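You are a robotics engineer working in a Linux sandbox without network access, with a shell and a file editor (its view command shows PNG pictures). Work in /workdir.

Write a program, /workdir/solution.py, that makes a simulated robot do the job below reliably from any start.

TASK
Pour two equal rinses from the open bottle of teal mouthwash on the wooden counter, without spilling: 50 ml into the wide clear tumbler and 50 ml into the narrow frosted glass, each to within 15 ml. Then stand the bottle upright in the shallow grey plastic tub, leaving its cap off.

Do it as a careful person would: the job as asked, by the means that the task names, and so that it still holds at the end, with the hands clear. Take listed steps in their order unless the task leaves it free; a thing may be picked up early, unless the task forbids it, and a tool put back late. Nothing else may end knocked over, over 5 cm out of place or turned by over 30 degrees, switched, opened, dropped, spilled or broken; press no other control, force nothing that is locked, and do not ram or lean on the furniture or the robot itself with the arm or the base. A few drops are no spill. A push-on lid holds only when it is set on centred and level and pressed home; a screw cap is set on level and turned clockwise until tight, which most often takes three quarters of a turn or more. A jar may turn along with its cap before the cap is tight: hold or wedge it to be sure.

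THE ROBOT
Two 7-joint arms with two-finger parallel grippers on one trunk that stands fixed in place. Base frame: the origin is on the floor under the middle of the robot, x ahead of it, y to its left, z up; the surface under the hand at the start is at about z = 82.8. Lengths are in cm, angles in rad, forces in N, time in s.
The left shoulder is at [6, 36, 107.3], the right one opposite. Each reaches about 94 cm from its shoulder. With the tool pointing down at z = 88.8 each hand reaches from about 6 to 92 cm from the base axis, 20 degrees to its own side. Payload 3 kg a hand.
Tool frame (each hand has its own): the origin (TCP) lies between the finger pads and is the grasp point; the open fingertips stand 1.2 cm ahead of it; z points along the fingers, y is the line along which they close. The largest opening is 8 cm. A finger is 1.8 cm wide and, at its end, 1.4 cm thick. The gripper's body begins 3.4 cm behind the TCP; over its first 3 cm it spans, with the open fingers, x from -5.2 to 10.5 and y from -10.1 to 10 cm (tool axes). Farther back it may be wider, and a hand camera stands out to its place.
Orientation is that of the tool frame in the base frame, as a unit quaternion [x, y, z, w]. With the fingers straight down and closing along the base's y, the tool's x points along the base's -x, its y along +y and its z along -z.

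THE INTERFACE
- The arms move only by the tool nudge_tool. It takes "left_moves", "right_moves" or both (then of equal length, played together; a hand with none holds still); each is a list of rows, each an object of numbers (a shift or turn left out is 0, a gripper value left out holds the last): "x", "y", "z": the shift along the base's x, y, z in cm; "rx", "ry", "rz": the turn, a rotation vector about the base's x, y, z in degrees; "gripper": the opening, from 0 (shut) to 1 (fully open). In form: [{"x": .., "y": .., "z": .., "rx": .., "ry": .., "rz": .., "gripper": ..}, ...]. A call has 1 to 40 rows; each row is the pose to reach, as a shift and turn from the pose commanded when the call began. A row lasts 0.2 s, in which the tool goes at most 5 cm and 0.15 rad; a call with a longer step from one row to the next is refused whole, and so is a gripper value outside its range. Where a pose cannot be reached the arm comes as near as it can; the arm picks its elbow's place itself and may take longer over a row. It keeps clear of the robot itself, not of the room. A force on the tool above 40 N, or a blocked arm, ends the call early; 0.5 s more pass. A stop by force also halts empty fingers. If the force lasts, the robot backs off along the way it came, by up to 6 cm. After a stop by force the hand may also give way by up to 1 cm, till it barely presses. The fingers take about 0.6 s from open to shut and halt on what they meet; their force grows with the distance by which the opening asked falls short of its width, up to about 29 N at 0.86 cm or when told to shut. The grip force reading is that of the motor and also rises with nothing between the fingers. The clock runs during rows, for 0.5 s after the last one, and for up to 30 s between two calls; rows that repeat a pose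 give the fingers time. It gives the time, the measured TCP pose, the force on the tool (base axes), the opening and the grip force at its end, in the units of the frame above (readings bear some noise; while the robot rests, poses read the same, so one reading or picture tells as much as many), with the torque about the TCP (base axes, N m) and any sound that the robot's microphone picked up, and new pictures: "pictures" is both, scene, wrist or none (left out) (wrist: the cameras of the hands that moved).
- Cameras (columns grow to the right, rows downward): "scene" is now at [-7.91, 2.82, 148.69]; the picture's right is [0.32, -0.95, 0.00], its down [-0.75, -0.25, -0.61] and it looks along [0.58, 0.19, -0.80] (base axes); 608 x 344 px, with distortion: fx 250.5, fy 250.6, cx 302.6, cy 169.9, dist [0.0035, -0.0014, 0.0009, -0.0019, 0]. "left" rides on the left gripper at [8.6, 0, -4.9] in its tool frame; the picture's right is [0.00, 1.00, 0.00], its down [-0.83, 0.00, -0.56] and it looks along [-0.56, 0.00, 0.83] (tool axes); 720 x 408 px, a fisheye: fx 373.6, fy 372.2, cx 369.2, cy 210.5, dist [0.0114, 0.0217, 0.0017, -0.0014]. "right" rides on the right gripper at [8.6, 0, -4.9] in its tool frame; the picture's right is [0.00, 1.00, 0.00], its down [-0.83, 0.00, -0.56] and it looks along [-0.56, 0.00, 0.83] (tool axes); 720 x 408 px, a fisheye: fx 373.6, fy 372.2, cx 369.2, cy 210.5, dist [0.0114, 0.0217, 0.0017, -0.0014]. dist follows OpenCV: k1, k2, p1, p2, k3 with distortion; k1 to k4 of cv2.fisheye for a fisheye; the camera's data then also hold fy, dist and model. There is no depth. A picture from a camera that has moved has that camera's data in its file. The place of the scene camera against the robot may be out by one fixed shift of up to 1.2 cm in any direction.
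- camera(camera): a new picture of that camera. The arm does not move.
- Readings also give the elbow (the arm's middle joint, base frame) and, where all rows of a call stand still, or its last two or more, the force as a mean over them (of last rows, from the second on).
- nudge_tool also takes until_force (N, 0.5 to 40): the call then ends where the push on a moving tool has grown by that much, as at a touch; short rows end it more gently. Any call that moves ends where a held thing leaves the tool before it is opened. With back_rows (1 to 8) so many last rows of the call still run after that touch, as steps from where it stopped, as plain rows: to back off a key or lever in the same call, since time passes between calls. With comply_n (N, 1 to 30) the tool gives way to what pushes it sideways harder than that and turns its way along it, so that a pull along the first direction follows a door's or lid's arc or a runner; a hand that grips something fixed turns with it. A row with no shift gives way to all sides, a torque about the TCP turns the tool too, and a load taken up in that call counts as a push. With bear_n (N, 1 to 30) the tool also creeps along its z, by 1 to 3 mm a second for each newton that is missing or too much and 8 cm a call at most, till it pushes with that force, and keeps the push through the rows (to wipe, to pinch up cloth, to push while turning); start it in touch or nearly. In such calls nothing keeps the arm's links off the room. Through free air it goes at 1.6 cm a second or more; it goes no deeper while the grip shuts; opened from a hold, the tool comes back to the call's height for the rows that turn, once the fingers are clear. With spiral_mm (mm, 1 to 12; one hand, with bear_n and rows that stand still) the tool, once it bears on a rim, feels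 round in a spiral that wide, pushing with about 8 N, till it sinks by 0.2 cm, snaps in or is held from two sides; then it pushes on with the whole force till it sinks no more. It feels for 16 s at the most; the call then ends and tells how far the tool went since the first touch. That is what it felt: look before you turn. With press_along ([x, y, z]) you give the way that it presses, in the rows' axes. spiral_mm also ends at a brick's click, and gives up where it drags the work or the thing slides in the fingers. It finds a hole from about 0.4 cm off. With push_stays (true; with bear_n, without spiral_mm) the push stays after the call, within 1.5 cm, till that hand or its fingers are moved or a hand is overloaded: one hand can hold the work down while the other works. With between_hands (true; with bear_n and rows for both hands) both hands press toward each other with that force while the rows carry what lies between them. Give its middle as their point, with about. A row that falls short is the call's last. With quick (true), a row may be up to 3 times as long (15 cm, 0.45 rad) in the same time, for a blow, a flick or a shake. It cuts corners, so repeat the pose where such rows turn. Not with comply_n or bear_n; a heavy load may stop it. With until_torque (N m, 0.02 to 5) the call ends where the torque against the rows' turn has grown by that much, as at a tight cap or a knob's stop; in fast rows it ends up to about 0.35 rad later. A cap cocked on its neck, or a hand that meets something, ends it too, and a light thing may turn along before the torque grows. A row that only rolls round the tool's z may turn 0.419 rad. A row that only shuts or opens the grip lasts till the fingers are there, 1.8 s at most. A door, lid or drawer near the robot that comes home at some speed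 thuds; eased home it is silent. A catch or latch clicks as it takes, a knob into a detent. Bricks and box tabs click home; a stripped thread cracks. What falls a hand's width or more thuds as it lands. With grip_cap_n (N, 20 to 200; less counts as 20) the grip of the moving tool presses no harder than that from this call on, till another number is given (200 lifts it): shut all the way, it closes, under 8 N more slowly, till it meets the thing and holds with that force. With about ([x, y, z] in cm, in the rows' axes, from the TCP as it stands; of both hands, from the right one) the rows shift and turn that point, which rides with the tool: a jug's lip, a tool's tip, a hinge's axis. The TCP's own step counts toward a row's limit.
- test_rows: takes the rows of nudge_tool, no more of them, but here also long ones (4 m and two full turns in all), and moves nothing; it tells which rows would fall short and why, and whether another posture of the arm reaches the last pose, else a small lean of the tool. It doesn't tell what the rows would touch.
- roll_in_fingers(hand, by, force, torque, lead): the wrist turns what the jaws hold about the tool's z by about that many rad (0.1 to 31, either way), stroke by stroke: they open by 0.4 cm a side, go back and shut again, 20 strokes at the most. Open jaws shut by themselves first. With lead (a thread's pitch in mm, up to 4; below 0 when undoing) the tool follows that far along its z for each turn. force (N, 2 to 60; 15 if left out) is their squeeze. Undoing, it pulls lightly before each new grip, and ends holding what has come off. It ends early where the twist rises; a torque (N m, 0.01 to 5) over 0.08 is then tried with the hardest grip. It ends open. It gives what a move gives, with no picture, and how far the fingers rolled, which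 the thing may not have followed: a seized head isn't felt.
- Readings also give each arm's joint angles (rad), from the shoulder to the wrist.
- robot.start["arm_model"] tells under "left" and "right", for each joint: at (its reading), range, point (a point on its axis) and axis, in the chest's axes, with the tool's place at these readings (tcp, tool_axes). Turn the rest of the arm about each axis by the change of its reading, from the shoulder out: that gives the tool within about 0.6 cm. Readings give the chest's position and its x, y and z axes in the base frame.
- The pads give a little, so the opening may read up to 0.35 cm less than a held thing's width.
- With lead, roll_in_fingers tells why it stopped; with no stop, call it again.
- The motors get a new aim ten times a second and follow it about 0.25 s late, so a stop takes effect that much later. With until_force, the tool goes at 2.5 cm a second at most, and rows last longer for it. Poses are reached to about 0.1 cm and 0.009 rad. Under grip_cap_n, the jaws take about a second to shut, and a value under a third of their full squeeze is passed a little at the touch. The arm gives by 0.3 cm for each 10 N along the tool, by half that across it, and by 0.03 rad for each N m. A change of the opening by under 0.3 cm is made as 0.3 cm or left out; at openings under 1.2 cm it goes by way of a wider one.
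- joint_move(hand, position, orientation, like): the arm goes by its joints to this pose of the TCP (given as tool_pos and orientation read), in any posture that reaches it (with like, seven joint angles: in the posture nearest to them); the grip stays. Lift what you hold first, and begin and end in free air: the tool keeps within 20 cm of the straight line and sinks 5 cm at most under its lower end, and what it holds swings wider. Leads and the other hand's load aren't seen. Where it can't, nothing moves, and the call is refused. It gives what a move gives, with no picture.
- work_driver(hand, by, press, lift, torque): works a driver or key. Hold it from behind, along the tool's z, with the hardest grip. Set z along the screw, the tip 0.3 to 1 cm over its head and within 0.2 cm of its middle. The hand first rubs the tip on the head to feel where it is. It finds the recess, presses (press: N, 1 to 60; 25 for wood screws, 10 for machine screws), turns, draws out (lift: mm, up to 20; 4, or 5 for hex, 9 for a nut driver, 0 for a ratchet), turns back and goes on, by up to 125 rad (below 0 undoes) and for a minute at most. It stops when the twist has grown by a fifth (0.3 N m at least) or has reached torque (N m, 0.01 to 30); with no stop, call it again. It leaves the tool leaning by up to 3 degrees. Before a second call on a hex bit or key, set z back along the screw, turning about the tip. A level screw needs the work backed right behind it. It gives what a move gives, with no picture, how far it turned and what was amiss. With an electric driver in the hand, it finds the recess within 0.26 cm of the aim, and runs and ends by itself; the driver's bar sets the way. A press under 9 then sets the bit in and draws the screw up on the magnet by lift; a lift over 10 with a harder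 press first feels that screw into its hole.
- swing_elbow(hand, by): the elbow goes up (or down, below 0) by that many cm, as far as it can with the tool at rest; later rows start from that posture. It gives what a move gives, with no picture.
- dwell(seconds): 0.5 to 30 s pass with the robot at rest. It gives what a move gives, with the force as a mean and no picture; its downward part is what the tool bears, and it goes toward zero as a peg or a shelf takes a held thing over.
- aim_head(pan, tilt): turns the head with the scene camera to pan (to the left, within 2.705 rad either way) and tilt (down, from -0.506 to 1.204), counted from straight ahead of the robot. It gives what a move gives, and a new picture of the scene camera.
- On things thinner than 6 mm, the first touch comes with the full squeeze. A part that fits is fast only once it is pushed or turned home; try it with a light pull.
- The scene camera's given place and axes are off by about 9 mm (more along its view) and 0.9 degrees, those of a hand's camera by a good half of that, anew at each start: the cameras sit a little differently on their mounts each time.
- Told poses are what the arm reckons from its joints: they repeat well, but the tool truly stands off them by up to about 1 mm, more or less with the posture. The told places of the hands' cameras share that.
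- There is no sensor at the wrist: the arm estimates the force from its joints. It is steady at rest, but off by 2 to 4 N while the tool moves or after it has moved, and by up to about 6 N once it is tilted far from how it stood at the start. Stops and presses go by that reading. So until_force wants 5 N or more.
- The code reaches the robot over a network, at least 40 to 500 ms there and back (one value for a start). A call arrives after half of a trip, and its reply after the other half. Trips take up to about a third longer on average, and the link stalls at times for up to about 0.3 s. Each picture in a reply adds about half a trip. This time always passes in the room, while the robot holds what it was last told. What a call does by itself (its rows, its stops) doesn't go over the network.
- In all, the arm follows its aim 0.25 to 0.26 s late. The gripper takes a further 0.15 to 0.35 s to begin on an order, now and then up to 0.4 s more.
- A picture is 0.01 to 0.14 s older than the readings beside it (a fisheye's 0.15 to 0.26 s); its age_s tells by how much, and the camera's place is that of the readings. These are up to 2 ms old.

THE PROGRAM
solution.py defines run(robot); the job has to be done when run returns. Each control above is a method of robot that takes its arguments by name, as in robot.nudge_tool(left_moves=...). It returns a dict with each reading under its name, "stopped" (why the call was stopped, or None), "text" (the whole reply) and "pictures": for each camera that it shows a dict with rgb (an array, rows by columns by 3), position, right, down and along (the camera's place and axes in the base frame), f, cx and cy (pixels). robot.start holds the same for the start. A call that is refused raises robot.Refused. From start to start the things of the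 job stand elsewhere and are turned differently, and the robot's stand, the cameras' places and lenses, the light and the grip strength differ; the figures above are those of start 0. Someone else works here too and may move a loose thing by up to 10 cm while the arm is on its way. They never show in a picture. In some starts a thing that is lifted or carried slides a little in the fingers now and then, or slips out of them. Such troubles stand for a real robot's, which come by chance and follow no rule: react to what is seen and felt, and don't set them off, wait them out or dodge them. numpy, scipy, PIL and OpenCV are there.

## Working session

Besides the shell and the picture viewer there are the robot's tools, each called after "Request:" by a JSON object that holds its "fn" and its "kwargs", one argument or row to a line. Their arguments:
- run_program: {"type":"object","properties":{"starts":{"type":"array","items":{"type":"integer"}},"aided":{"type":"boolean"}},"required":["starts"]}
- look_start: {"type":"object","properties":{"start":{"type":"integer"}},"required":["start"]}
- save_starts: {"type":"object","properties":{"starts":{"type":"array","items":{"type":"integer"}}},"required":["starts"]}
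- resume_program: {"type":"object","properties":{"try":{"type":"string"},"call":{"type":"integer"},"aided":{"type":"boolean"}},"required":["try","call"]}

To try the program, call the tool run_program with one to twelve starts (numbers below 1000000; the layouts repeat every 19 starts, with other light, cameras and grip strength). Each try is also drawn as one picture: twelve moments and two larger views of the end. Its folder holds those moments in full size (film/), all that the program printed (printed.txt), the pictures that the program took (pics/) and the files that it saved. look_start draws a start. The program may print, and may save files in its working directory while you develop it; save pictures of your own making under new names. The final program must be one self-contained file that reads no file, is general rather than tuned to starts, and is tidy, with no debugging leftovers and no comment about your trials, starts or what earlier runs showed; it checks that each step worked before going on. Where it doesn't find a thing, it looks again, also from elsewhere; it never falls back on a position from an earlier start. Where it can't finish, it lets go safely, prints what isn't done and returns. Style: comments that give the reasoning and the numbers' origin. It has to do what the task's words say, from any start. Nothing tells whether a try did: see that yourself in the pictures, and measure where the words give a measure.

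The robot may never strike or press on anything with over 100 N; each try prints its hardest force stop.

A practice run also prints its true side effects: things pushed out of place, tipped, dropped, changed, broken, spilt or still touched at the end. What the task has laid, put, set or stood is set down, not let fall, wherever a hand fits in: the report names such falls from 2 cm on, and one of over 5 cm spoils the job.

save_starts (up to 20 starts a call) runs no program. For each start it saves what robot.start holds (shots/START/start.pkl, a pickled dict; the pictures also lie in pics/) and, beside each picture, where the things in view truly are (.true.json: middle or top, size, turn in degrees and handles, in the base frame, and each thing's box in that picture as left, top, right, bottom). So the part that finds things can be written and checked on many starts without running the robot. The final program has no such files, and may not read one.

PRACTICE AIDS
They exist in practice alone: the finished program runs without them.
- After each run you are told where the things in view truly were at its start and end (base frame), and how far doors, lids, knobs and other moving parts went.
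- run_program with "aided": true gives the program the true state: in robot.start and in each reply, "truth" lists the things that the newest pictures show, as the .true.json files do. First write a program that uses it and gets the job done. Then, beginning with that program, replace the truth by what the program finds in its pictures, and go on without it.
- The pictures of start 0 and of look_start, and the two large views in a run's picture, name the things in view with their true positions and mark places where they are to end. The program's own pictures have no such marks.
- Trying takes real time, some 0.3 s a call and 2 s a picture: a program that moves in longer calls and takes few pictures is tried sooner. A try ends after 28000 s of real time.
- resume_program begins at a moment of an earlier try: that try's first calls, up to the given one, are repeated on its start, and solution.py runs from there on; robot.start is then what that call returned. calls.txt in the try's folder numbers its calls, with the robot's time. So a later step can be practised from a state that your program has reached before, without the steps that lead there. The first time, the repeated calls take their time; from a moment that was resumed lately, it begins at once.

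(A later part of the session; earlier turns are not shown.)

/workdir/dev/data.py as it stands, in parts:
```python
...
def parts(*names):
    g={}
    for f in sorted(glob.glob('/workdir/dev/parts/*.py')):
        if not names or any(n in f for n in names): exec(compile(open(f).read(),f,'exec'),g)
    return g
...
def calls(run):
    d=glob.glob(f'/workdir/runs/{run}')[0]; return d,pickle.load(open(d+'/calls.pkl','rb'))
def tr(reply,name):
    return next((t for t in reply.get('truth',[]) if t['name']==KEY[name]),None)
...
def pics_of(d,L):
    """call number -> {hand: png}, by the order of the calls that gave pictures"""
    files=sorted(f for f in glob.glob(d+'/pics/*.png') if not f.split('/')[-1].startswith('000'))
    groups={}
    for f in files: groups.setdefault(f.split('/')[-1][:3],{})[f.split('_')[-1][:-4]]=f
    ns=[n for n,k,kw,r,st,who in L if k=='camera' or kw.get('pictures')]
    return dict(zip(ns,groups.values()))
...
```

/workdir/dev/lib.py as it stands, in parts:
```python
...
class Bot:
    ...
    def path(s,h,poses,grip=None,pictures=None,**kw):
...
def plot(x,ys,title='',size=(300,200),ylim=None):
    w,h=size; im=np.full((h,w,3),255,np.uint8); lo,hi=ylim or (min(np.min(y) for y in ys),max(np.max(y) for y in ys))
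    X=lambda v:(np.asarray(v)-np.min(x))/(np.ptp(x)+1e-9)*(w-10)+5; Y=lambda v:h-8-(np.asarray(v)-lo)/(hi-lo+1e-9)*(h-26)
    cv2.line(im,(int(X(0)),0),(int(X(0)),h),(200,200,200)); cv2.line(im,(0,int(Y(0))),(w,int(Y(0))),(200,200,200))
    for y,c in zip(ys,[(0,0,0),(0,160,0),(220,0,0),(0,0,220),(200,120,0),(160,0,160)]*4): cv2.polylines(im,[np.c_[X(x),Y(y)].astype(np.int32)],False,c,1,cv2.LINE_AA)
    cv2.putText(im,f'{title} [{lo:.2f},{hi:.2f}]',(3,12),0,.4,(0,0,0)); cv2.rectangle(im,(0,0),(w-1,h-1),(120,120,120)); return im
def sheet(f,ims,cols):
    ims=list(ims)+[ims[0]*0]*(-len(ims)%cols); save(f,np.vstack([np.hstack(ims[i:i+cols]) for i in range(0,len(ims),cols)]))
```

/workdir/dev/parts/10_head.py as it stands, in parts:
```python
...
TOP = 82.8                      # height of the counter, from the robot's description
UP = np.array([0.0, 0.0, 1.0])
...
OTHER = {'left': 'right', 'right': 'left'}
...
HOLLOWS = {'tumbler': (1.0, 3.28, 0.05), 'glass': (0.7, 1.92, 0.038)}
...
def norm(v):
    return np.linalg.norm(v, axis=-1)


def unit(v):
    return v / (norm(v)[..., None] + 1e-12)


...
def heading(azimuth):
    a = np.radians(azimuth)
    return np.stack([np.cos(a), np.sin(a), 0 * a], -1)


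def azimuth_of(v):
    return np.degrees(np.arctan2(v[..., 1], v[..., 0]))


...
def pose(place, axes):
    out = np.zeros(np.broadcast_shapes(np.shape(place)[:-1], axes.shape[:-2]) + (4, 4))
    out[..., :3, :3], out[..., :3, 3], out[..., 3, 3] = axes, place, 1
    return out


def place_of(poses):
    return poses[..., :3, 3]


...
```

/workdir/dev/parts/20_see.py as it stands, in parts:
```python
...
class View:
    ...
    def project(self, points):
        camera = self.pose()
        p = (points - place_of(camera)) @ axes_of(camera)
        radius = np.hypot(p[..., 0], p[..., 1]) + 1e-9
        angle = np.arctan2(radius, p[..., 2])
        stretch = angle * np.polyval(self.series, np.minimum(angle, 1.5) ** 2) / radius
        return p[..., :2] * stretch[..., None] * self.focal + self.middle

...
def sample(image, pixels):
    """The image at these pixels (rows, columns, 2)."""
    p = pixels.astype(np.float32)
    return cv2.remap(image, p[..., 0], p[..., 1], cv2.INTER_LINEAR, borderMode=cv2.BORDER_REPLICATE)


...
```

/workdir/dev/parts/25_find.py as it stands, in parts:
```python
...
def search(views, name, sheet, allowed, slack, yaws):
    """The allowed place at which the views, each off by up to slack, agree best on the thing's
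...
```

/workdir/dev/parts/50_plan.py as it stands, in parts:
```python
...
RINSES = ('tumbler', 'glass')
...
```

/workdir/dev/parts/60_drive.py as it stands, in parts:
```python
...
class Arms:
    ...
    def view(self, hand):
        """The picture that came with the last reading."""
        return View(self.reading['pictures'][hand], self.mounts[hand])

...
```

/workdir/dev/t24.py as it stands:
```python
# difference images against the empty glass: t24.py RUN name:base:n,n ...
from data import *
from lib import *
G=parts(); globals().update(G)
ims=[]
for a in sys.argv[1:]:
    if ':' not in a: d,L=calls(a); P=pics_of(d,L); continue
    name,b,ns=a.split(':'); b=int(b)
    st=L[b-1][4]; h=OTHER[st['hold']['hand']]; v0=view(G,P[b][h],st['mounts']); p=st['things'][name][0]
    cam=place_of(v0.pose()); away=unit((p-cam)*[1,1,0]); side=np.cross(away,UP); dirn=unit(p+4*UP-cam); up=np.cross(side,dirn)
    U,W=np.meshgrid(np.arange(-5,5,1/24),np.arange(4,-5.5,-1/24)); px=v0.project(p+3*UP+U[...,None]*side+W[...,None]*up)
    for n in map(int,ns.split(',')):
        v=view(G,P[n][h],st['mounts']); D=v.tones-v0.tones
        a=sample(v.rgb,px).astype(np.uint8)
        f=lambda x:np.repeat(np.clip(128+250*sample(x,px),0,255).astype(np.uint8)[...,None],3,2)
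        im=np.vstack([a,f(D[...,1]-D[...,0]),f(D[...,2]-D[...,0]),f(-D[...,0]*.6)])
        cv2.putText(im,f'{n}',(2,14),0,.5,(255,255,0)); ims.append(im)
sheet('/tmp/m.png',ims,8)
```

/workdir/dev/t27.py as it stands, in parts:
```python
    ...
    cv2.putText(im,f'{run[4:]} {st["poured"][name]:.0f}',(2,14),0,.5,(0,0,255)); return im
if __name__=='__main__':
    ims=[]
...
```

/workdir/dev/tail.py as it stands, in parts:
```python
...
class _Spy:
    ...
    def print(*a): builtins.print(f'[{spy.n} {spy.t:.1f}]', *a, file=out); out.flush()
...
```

View /tmp/m.png

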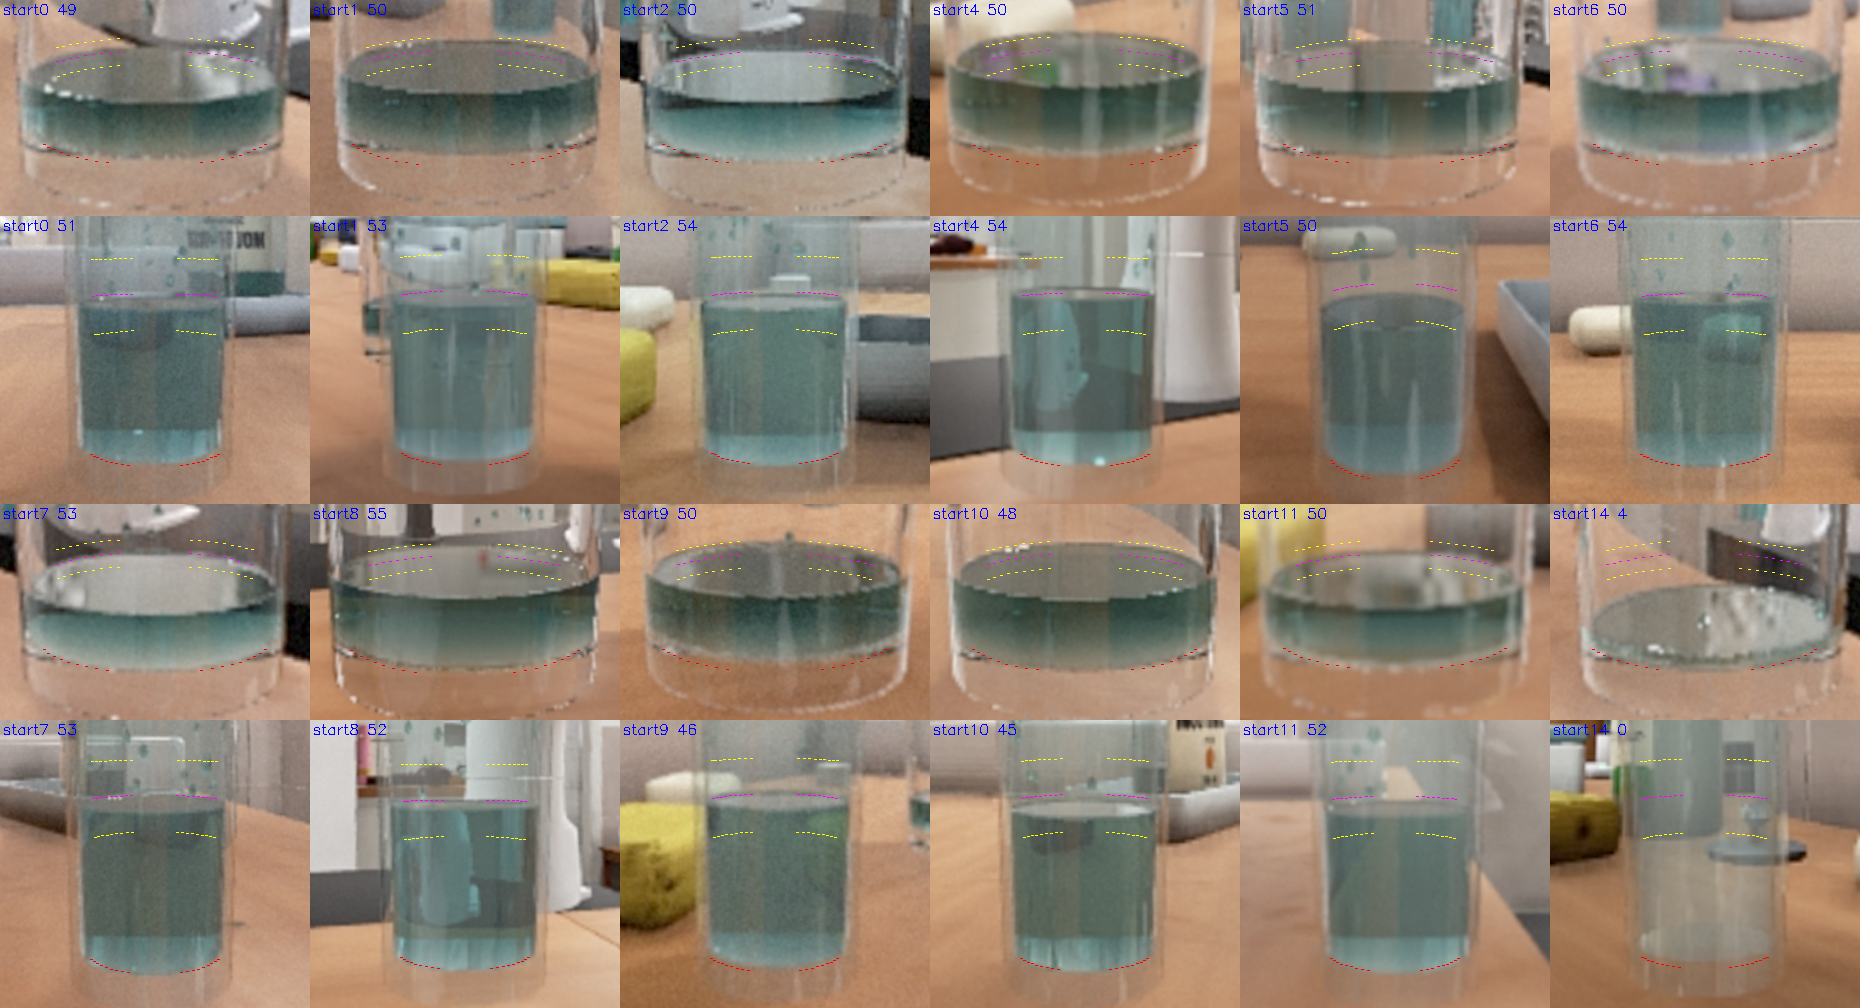

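```bash
cd /workdir/dev; cat > t28.py <<'E'
# profiles of inspection close-ups (tumbler): near and far arcs
from t23 import *
ims=[]
def prof(run,name,n):
    d,L=calls(run); P=pics_of(d,L); st=L[n-1][4]; h=list(P[n])[0]; v=view(G,P[n][h],st['mounts'])
    t=tr(L[n-1][3],name); p=np.r_[t['centre'][:2],TOP] if t else st['things'][name][0]
    f,r,g=HOLLOWS[name]; Z=np.arange(-.4,3.4,.01); arc=heading(azimuth_of(p-place_of(v.pose()))+np.arange(-30,31,2.))
    out=[]
    for side,rad in((-1,r+g*(Z-f)),(1,r+g*(Z-f))):
        Q=p+Z[:,None,None]*UP+np.multiply.outer(side*rad,arc); out.append(np.median(sample(v.rgb,v.project(Q)),1))
    return Z,out,v,p
for s in sys.argv[2:]:
    run=f'{sys.argv[1]}_start{s}'
    n=[int(l[1:].split()[0]) for l in open(f'/workdir/runs/{run}/log.txt') if 'inspect tumbler' in l][0]
    Z,(near,far),v,p=prof(run,'tumbler',n)
    gn,gf=(norm(ndimage.gaussian_filter1d(x,3,axis=0,order=1)) for x in(near,far))
    pk=lambda g,a,b:Z[np.argmax(g*((Z>a)&(Z<b)))]
    c=place_of(v.pose()); print(s,f'd{norm(c-p):.0f} el{np.degrees(np.arcsin(unit(c-p-2*UP)[2])):.0f} foot {pk(gn,-.3,.4):.2f} floor {pk(gn,.8,1.45):.2f} near {pk(gn,2.1,3.2):.2f} far {pk(gf,2.1,3.2):.2f}')
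    ims.append(plot(Z,[near[:,1],near[:,0]*0+near[:,2],near[:,0],far[:,0]],s,(460,260),(0,220)))
sheet('/tmp/m.png',ims,4)
E
python t28.py 011 0 1 2 4 5 6 7 8 9 10 11
```

```text
0 d23 el13 foot -0.13 floor 1.16 near 2.49 far 2.80
1 d22 el14 foot 0.09 floor 1.28 near 2.75 far 2.79
2 d22 el13 foot -0.30 floor 1.11 near 2.51 far 3.12
4 d23 el14 foot 0.21 floor 1.44 near 2.93 far 3.03
5 d23 el13 foot -0.05 floor 1.16 near 2.77 far 2.80
6 d23 el14 foot -0.09 floor 1.33 near 2.76 far 2.83
7 d23 el15 foot -0.24 floor 1.10 near 2.41 far 2.39
8 d17 el14 foot -0.30 floor 1.11 near 2.73 far 2.78
9 d22 el14 foot 0.15 floor 1.22 near 2.76 far 2.87
10 d22 el14 foot -0.03 floor 1.03 near 2.71 far 2.82
11 d24 el14 foot -0.15 floor 1.21 near 2.48 far 2.62
```

View /tmp/m.png

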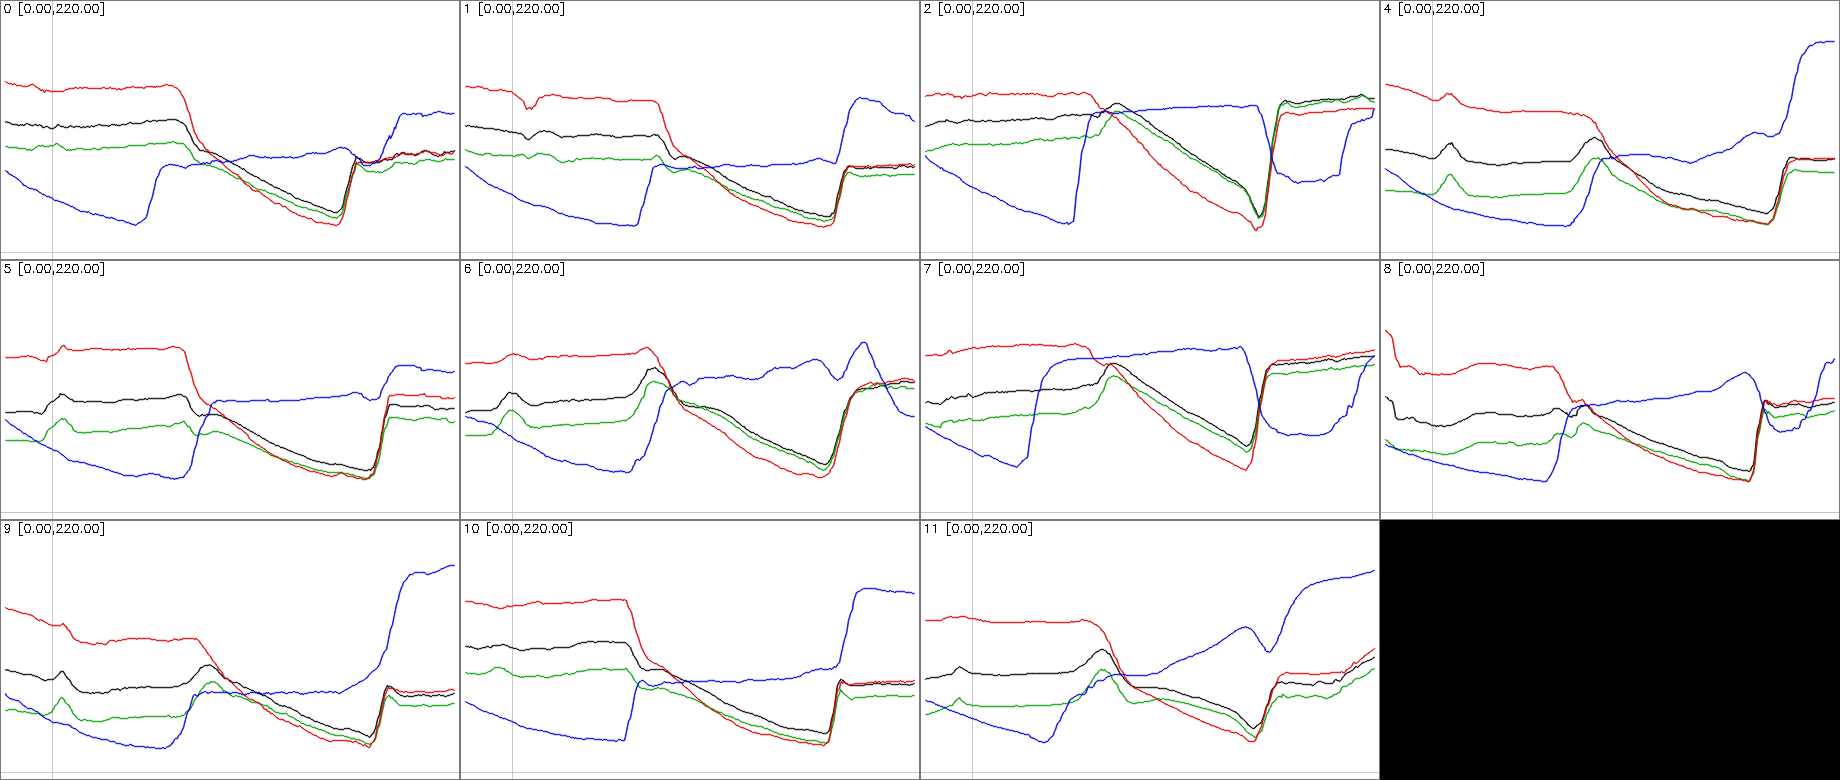

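```bash
cd /workdir/runs; for s in 0 1 2 4 5 6 7 8 9 10 11; do python - <<E
import re
out='$s '
for l in open('011_start$s/log.txt'):
    m=re.search(r'\[(\d+) .*tilt (\S+) \(onset (\S+)\) level (\S+) flow (\S+) zero (\S+)',l)
    if m: out+=f'{float(m[2])-float(m[3]):.0f}:{float(m[4]):.0f} '; z=m[6]; n=m[1]
    m=re.search(r'The (\w+) holds (\d+)',l)
    if m: print(out[:2],m[1][0],out[2:],f'=> {m[2]} (n{n} z{z})'); out='   '
E
done
```

```text
0  t -4:0 -2:0 0:0 2:0 4:0 6:15 8:32 7:43  => 41 (n75 z0.24)
   t  -4:41 -3:41 -2:41 -0:41 1:41 2:41 3:48  => 49 (n88 z0.20)
   g  -4:0 -2:0 0:0 2:0 4:3 6:12 8:23 9:32 8:41  => 43 (n111 z0.24)
   g  -4:43 -3:43 -2:43 -1:43 -0:43 1:43 2:43 3:50  => 51 (n125 z0.02)
1  t -4:0 -2:0 0:0 2:0 4:0 6:16 8:25 8:35 8:41  => 41 (n45 z0.42)
   t  -4:41 -3:41 -2:41 -1:41 0:41 2:41 3:41 4:41 5:49  => 50 (n60 z0.34)
   g  -4:0 -2:0 0:0 2:0 4:3 6:16 8:23 8:34 8:42  => 44 (n83 z0.20)
   g  -4:44 -3:44 -2:44 -1:44 -0:44 1:44 2:44 3:44 4:52  => 53 (n98 z-0.02)
2  t -4:0 -2:0 0:0 2:0 4:0 6:32  => 29 (n94 z0.28)
   t  -4:29 -2:29 0:29 2:29 4:29 6:35 7:38 7:43 7:48  => 50 (n109 z0.24)
   g  -4:0 -2:0 0:0 2:0 4:0 6:5 8:16 9:25 9:32 9:37 10:46  => 43 (n134 z0.10)
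   g  -4:43 -3:43 -2:43 -1:43 -0:43 1:43 2:43 3:43 4:52  => 54 (n149 z-0.22)
4  t -4:0 -2:0 0:0 2:0 4:5 6:17 7:29 8:36 8:41 8:43 8:46 9:50  => 50 (n48 z0.36)
   g  -4:0 -2:0 0:0 2:0 4:0 6:0 8:16 10:26 10:36 10:44  => 33 (n72 z0.48)
   g  -4:33 -2:33 -1:33 1:33 3:33 4:33 6:33 8:50  => 54 (n86 z0.24)
5  t -4:0 -2:0 0:0 2:0 4:12 6:17 7:32 7:39  => 36 (n44 z0.26)
   t  -4:36 -2:36 -1:36 0:36 2:36 4:36 5:36 7:43 7:43 7:47  => 51 (n60 z0.16)
   g  -4:0 -2:0 0:0 2:0 4:0 6:0 8:6 10:19 11:31 10:38 9:46  => 26 (n85 z0.10)
   g  -4:26 -2:26 0:26 2:26 4:26 6:26 8:26 10:26 12:26  => 50 (n100 z0.02)
6  t -4:0 -2:0 0:0 2:0 4:5 6:22 7:24 8:38 8:38 8:50  => 50 (n73 z0.26)
   g  -4:0 -2:0 0:0 2:0 4:0 6:0 8:0 10:0 12:5 14:12 16:29 16:37  => 41 (n121 z0.14)
   g  -4:41 -3:41 -2:41 -1:41 0:41 2:41 3:41 4:41 5:41 6:51  => 54 (n137 z-0.08)
7  t -4:0 -2:0 0:0 2:0 4:18 5:30 5:39  => 41 (n43 z0.34)
   t  -4:41 -3:41 -2:41 -1:41 0:50  => 53 (n54 z0.32)
   g  -4:0 -2:0 0:0 2:0 4:13 6:26 7:34 7:42  => 44 (n76 z0.38)
   g  -4:44 -3:44 -2:44 -1:44 -0:44 1:44 2:44 2:50  => 53 (n90 z0.18)
8  t -4:0 -2:0 0:0 2:0 4:0 6:16 8:22 8:36 8:38 8:43 8:43 8:43 10:53  => 55 (n69 z0.12)
   g  -4:0 -2:0 0:0 2:0 4:0 6:6 8:16 9:27 10:37 10:42  => 43 (n96 z0.12)
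   g  -4:43 -3:43 -2:43 -1:43 -0:43 1:43 2:43 3:43 4:43 5:51  => 52 (n112 z-0.10)
9  t -4:0 -2:0 0:0 2:0 4:3 6:10 8:26 8:36 8:48  => 41 (n46 z0.18)
   t  -4:41 -3:41 -2:41 -1:41 0:41 2:41 3:41 4:41 5:41 6:50  => 50 (n62 z0.20)
   g  -4:0 -2:0 0:0 2:0 4:7 6:12 8:22 9:34 9:43  => 46 (n109 z0.24)
10 t  -4:0 -2:0 0:0 2:0 4:0 6:14 8:22 8:27 10:36 10:46  => 48 (n46 z0.36)
   g  -4:0 -2:0 0:0 2:0 4:0 6:0 8:2 10:14 12:25 12:31 13:38 13:44  => 45 (n144 z0.26)
11 t  -4:0 -2:0 0:0 2:0 4:14 5:24 5:32 5:34 6:39 6:41 6:42 7:43 8:48  => 50 (n49 z0.18)
   g  -4:0 -2:0 0:0 2:0 4:6 6:11 8:28 8:36 7:42 6:43 7:42 8:42 9:50  => 52 (n76 z-0.10)
```

```bash
cd /workdir/dev; python t24.py 011_start14 tumbler:36:39,40,42 tumbler:46:52,54 011_start2 tumbler:87:93,94,96; grep -n "tilt" ../runs/011_start2/log.txt | head -8
```

```text
17:[89 158.5] tumbler tilt 72.2 (onset 76.2) level 0.0 flow 0.0 zero 0.20 slid 0.21
18:[90 159.4] tumbler tilt 74.2 (onset 76.2) level 0.0 flow 0.0 zero 0.22 slid 0.22
19:[91 160.4] tumbler tilt 76.2 (onset 76.2) level 0.0 flow 0.0 zero 0.26 slid 0.22
20:[92 161.4] tumbler tilt 78.2 (onset 76.2) level 0.0 flow 0.0 zero 0.28 slid 0.21
21:[93 162.3] tumbler tilt 80.2 (onset 76.2) level 0.0 flow 0.0 zero 0.16 slid 0.23
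22:[94 163.3] tumbler tilt 82.2 (onset 76.2) level 32.2 flow 17.2 zero 0.28 slid 0.20
25:[101 171.2] tumbler tilt 76.2 (onset 80.2) level 28.8 flow 0.0 zero 0.24 slid 0.12
26:[102 172.2] tumbler tilt 78.2 (onset 80.2) level 28.8 flow 0.0 zero 0.24 slid 0.22Traceback (most recent call last):
  File "/workdir/dev/t24.py", line 9, in <module>
    st=L[b-1][4]; h=OTHER[st['hold']['hand']]; v0=view(G,P[b][h],st['mounts']); p=st['things'][name][0]
                                                         ~^^^
KeyError: 87
```

View /tmp/m.png

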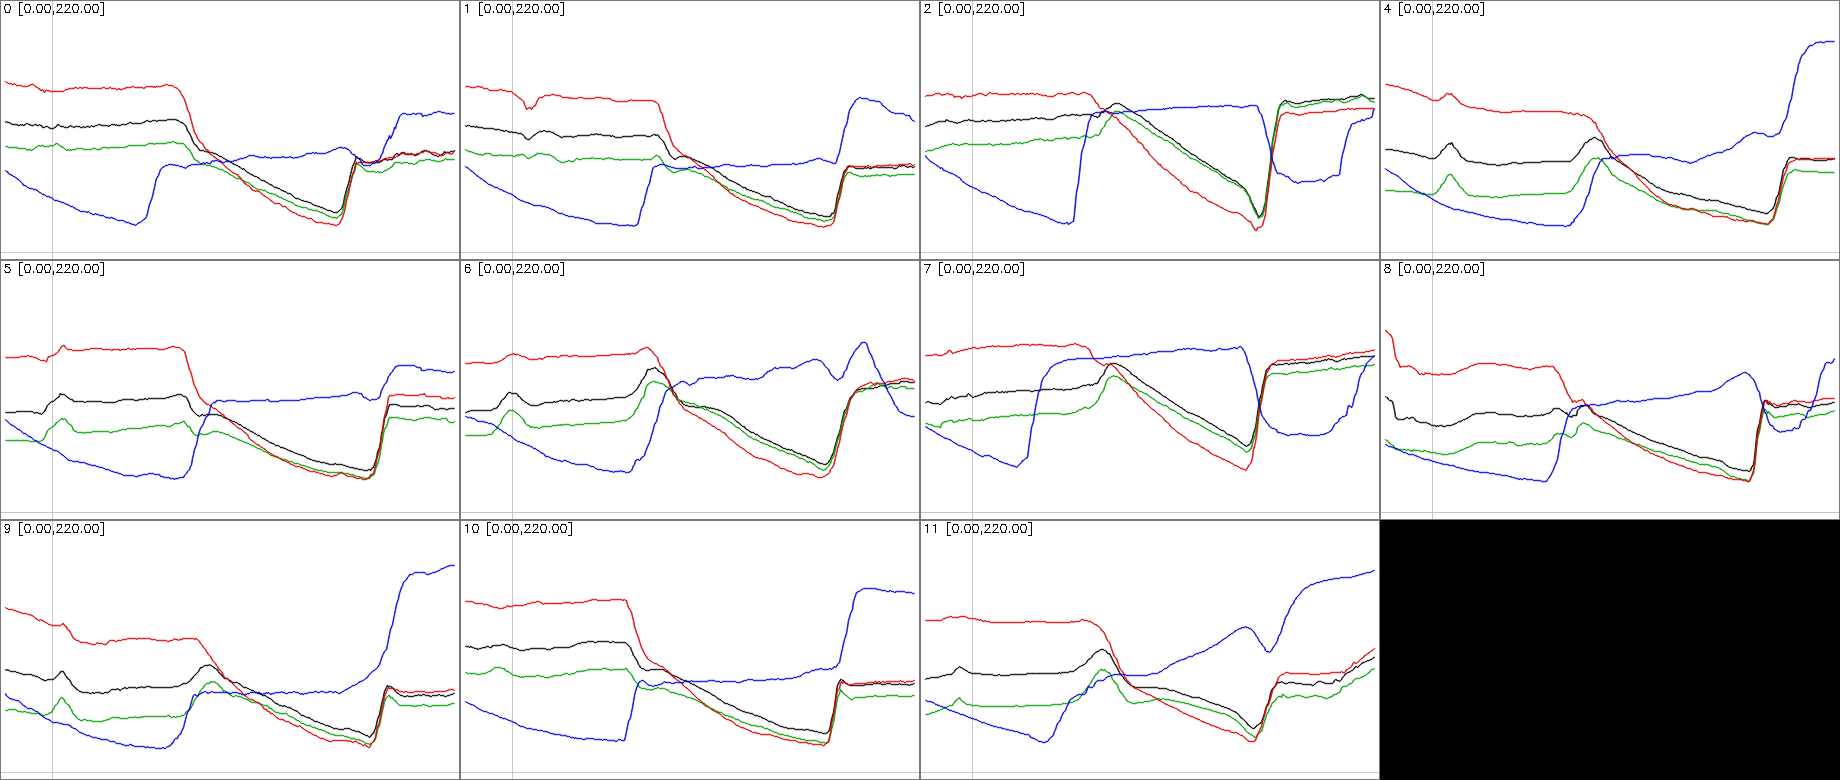

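```bash
cd /workdir/dev; cat > doses.py <<'E'
from data import *
from lib import *
G=parts(); globals().update(G)
def sessions(run):
    d,L=calls(run); P=pics_of(d,L); out=[]; cur=None
    for n,k,kw,r,st,who in L:
        if 'dose' in who and n in P and 'track' not in who:
            h=OTHER[st['hold']['hand']]; name=st['todo'][0]
            if k=='camera' and cur is None: cur=dict(name=name,place=st['things'][name][0],held=st['poured'][name],ns=[n],files=[P[n][h]],mounts=st['mounts'],run=run,own=[])
            else:
                cur['ns'].append(n); cur['files'].append(P[n][h])
                if k=='camera': out.append(cur); cur=None
    return out
def views(s): return [view(G,f,s['mounts']) for f in s['files']]
def crop(v0,p,img,ppc=20):
    cam=place_of(v0.pose()); away=unit((p-cam)*[1,1,0]); side=np.cross(away,UP); dirn=unit(p+4*UP-cam); up=np.cross(side,dirn)
    U,W=np.meshgrid(np.arange(-4.5,4.5,1/ppc),np.arange(6,-5,-1/ppc)); return sample(img,v0.project(p+3*UP+U[...,None]*side+W[...,None]*up))
if __name__=='__main__':
    ims=[]
    for a in sys.argv[1:]:
        run,i,ks=a.split(':'); s=sessions(run)[int(i)]; V=views(s); v0=V[0]
        for k in map(int,ks.split(',')):
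            v=V[k]; D=v.tones-v0.tones; f=lambda x:np.repeat(np.clip(128+400*crop(v0,s['place'],x),0,255).astype(np.uint8)[...,None],3,2)
            im=np.vstack([crop(v0,s['place'],v.rgb).astype(np.uint8),f((D[...,1]+D[...,2])/2-D[...,0]),f(-D[...,0]*.3)])
            cv2.putText(im,f'{run[9:]}:{i}:{k}',(2,14),0,.5,(255,255,0)); ims.append(im)
    sheet('/tmp/m.png',ims,11)
E
python doses.py 011_start14:0:0,4 011_start14:1:-2 011_start2:0:-2,-1 011_start4:1:0,-2,-1 011_start5:2:0,-2,-1 011_start5:3:0,-2,-1 011_start7:0:-1 011_start7:1:0,-1 011_start10:0:0,-2,-1 011_start9:0:-2,-1
```

```text
(no output)
```

View /tmp/m.png

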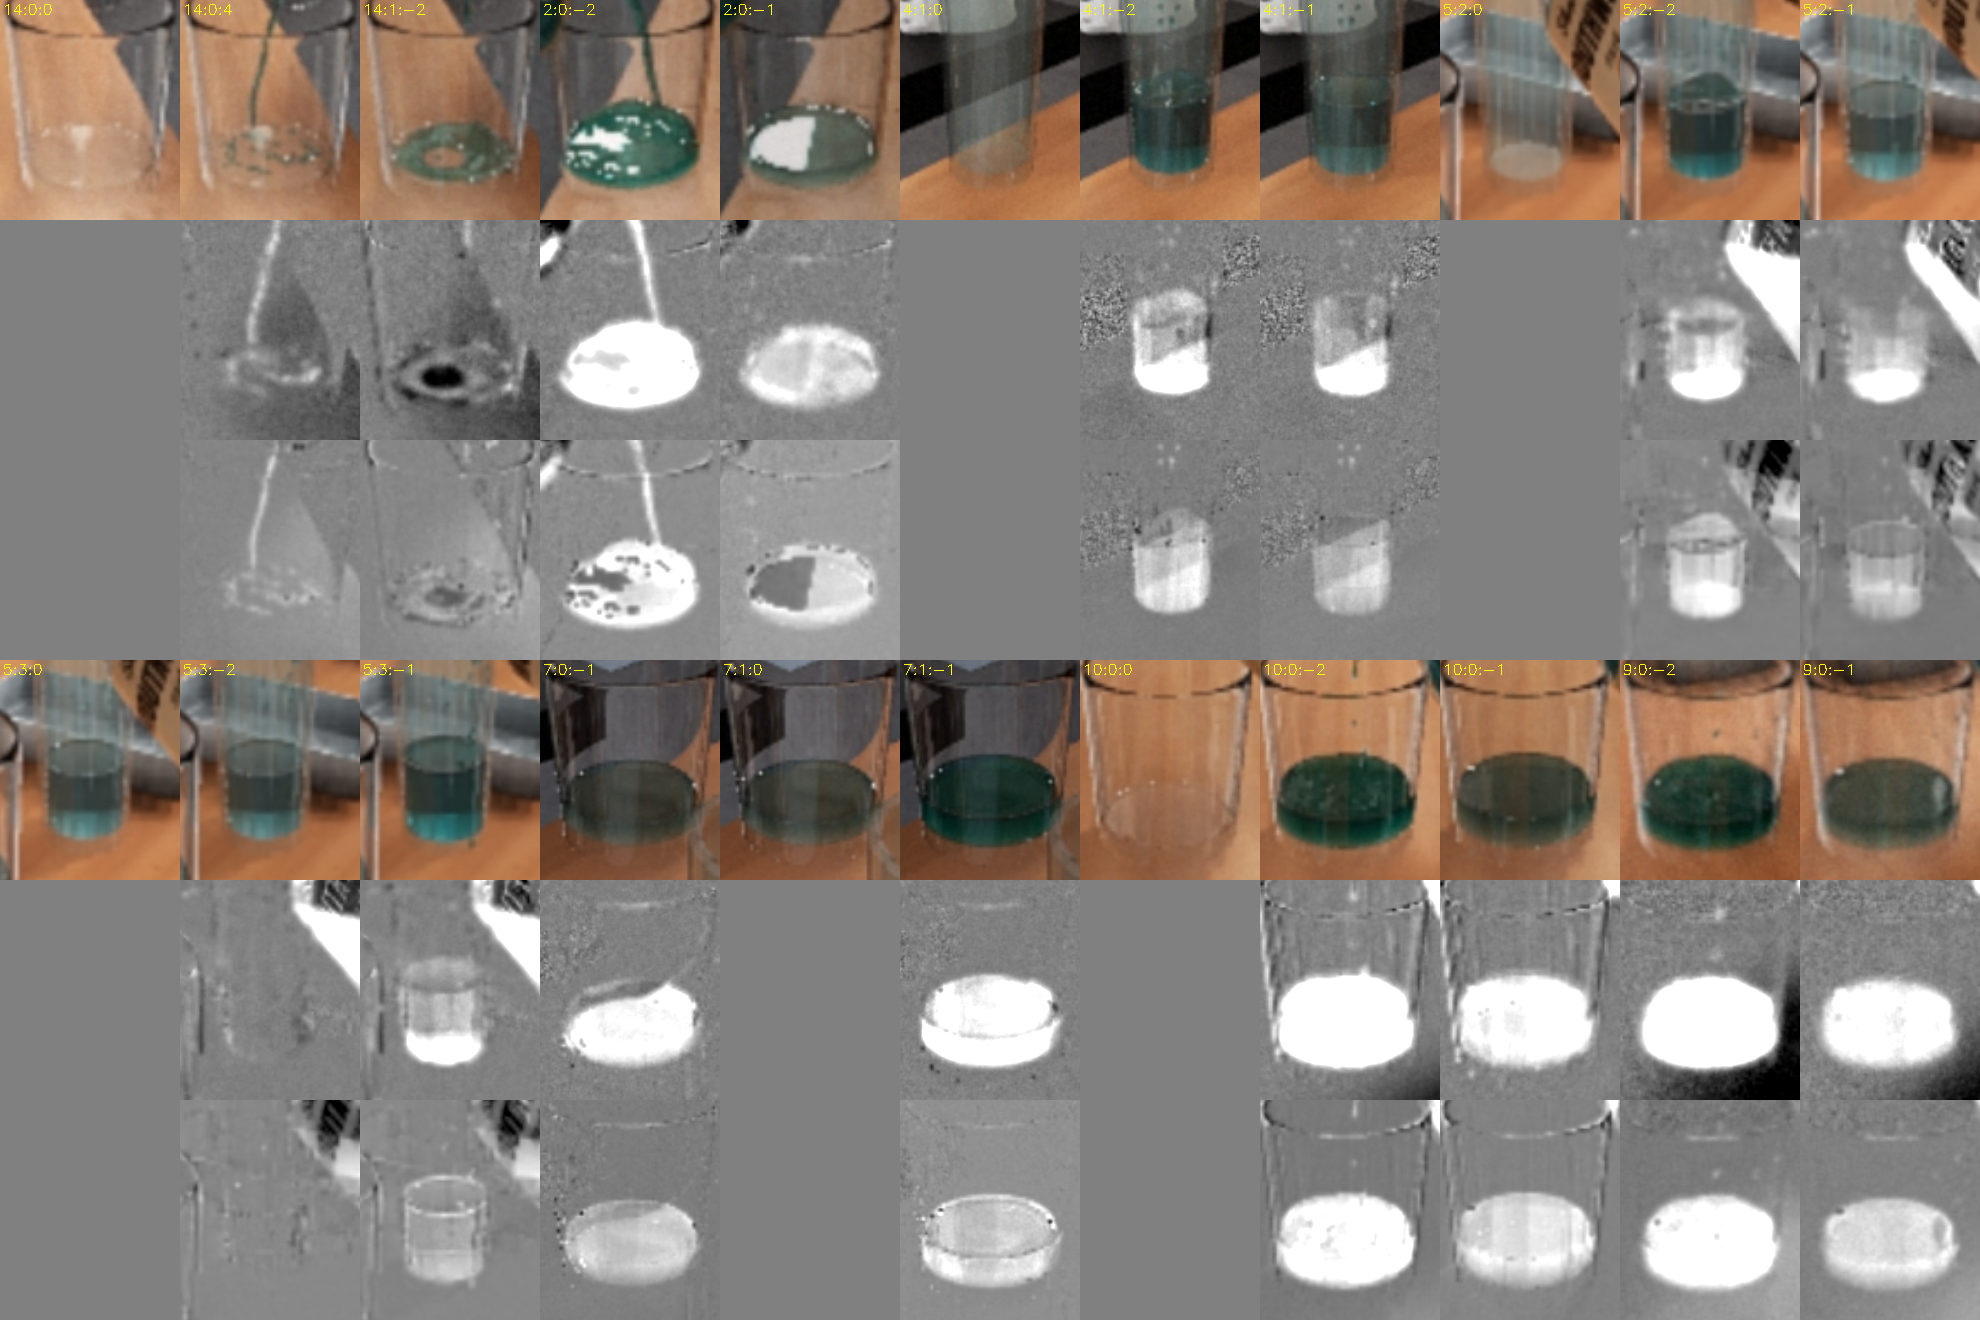

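```bash
cd /workdir/dev; cat > t29.py <<'E'
# reference volumes from inspection close-ups -> ref.pkl ; t29.py PREFIX starts
from t23 import *
import os
ref=pickle.load(open('ref.pkl','rb')) if os.path.exists('ref.pkl') else {}
ims=[]
for s in sys.argv[2:]:
    run=f'{sys.argv[1]}_start{s}'; d,L=calls(run); P=pics_of(d,L); line=f'{s:>3} '
    for name in RINSES:
        ns=[int(l[1:].split()[0]) for l in open(d+'/log.txt') if 'inspect '+name in l]
        if not ns: continue
        n=ns[0]; st=L[n-1][4]; v=view(G,P[n][list(P[n])[0]],st['mounts']); t=tr(L[n-1][3],name); p=np.r_[t['centre'][:2],TOP] if t else st['things'][name][0]
        f,r,g=HOLLOWS[name]; Z=np.arange(-.4,6.5,.01); arc=heading(azimuth_of(p-place_of(v.pose()))+np.arange(-40,41,2.))
        px=v.project(p+Z[:,None,None]*UP-np.multiply.outer(r+g*(Z-f),arc)); near=np.median(sample(v.rgb,px),1)
        gr=ndimage.gaussian_filter1d(near,3,axis=0,order=1); pk=lambda g,a,b:Z[np.argmax(np.where((Z>a)&(Z<b),g,-9e9))]
        if name=='tumbler':
            top=pk(gr[:,0],1.9,3.4); lo=pk(-(gr[:,0]-gr[:,2]),.8,1.5)
        else:
            top=pk(gr[:,0]*2-gr[:,2],3.4,6); lo=pk(-(gr[:,0]-gr[:,2]),.3,1.2)
        dd=top-lo; vol=np.pi*(r+g*dd/2)**2*dd; ref[run,name]=vol; line+=f'{name} {lo:.2f}-{top:.2f} {vol:.0f} (gauge {st["poured"][name]:.0f})  '
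        im=sample(v.rgb,px)[::-2].astype(np.uint8); im=np.repeat(im,2,1)
        for z in(lo,top): im[int((6.5-z)/.02),:12]=(255,0,0)
        ims.append(im)
    print(line)
pickle.dump(ref,open('ref.pkl','wb')); sheet('/tmp/m.png',ims,22)
E
python t29.py 011 0 1 2 4 5 6 7 8 9 10 11
```

```text
  0 tumbler 1.12-2.49 47 (gauge 49)  glass 0.81-4.59 47 (gauge 51)  
  1 tumbler 1.31-2.74 49 (gauge 50)  glass 0.82-4.76 49 (gauge 53)  
  2 tumbler 1.10-2.51 49 (gauge 50)  glass 0.68-4.67 50 (gauge 54)  
  4 tumbler 1.27-2.94 58 (gauge 50)  glass 0.75-4.88 52 (gauge 54)  
  5 tumbler 1.17-2.76 55 (gauge 51)  glass 0.87-5.27 55 (gauge 50)  
  6 tumbler 1.17-2.75 55 (gauge 50)  glass 0.73-4.79 51 (gauge 54)  
  7 tumbler 1.06-2.41 47 (gauge 53)  glass 0.70-4.70 50 (gauge 53)  
  8 tumbler 1.12-2.73 56 (gauge 55)  glass 0.67-4.66 50 (gauge 52)  
  9 tumbler 1.25-2.76 52 (gauge 50)  glass 0.81-4.80 50 (gauge 46)  
 10 tumbler 1.07-2.70 56 (gauge 48)  glass 0.71-4.60 49 (gauge 45)  
 11 tumbler 1.03-2.49 50 (gauge 50)  glass 0.68-4.57 49 (gauge 52)  
```

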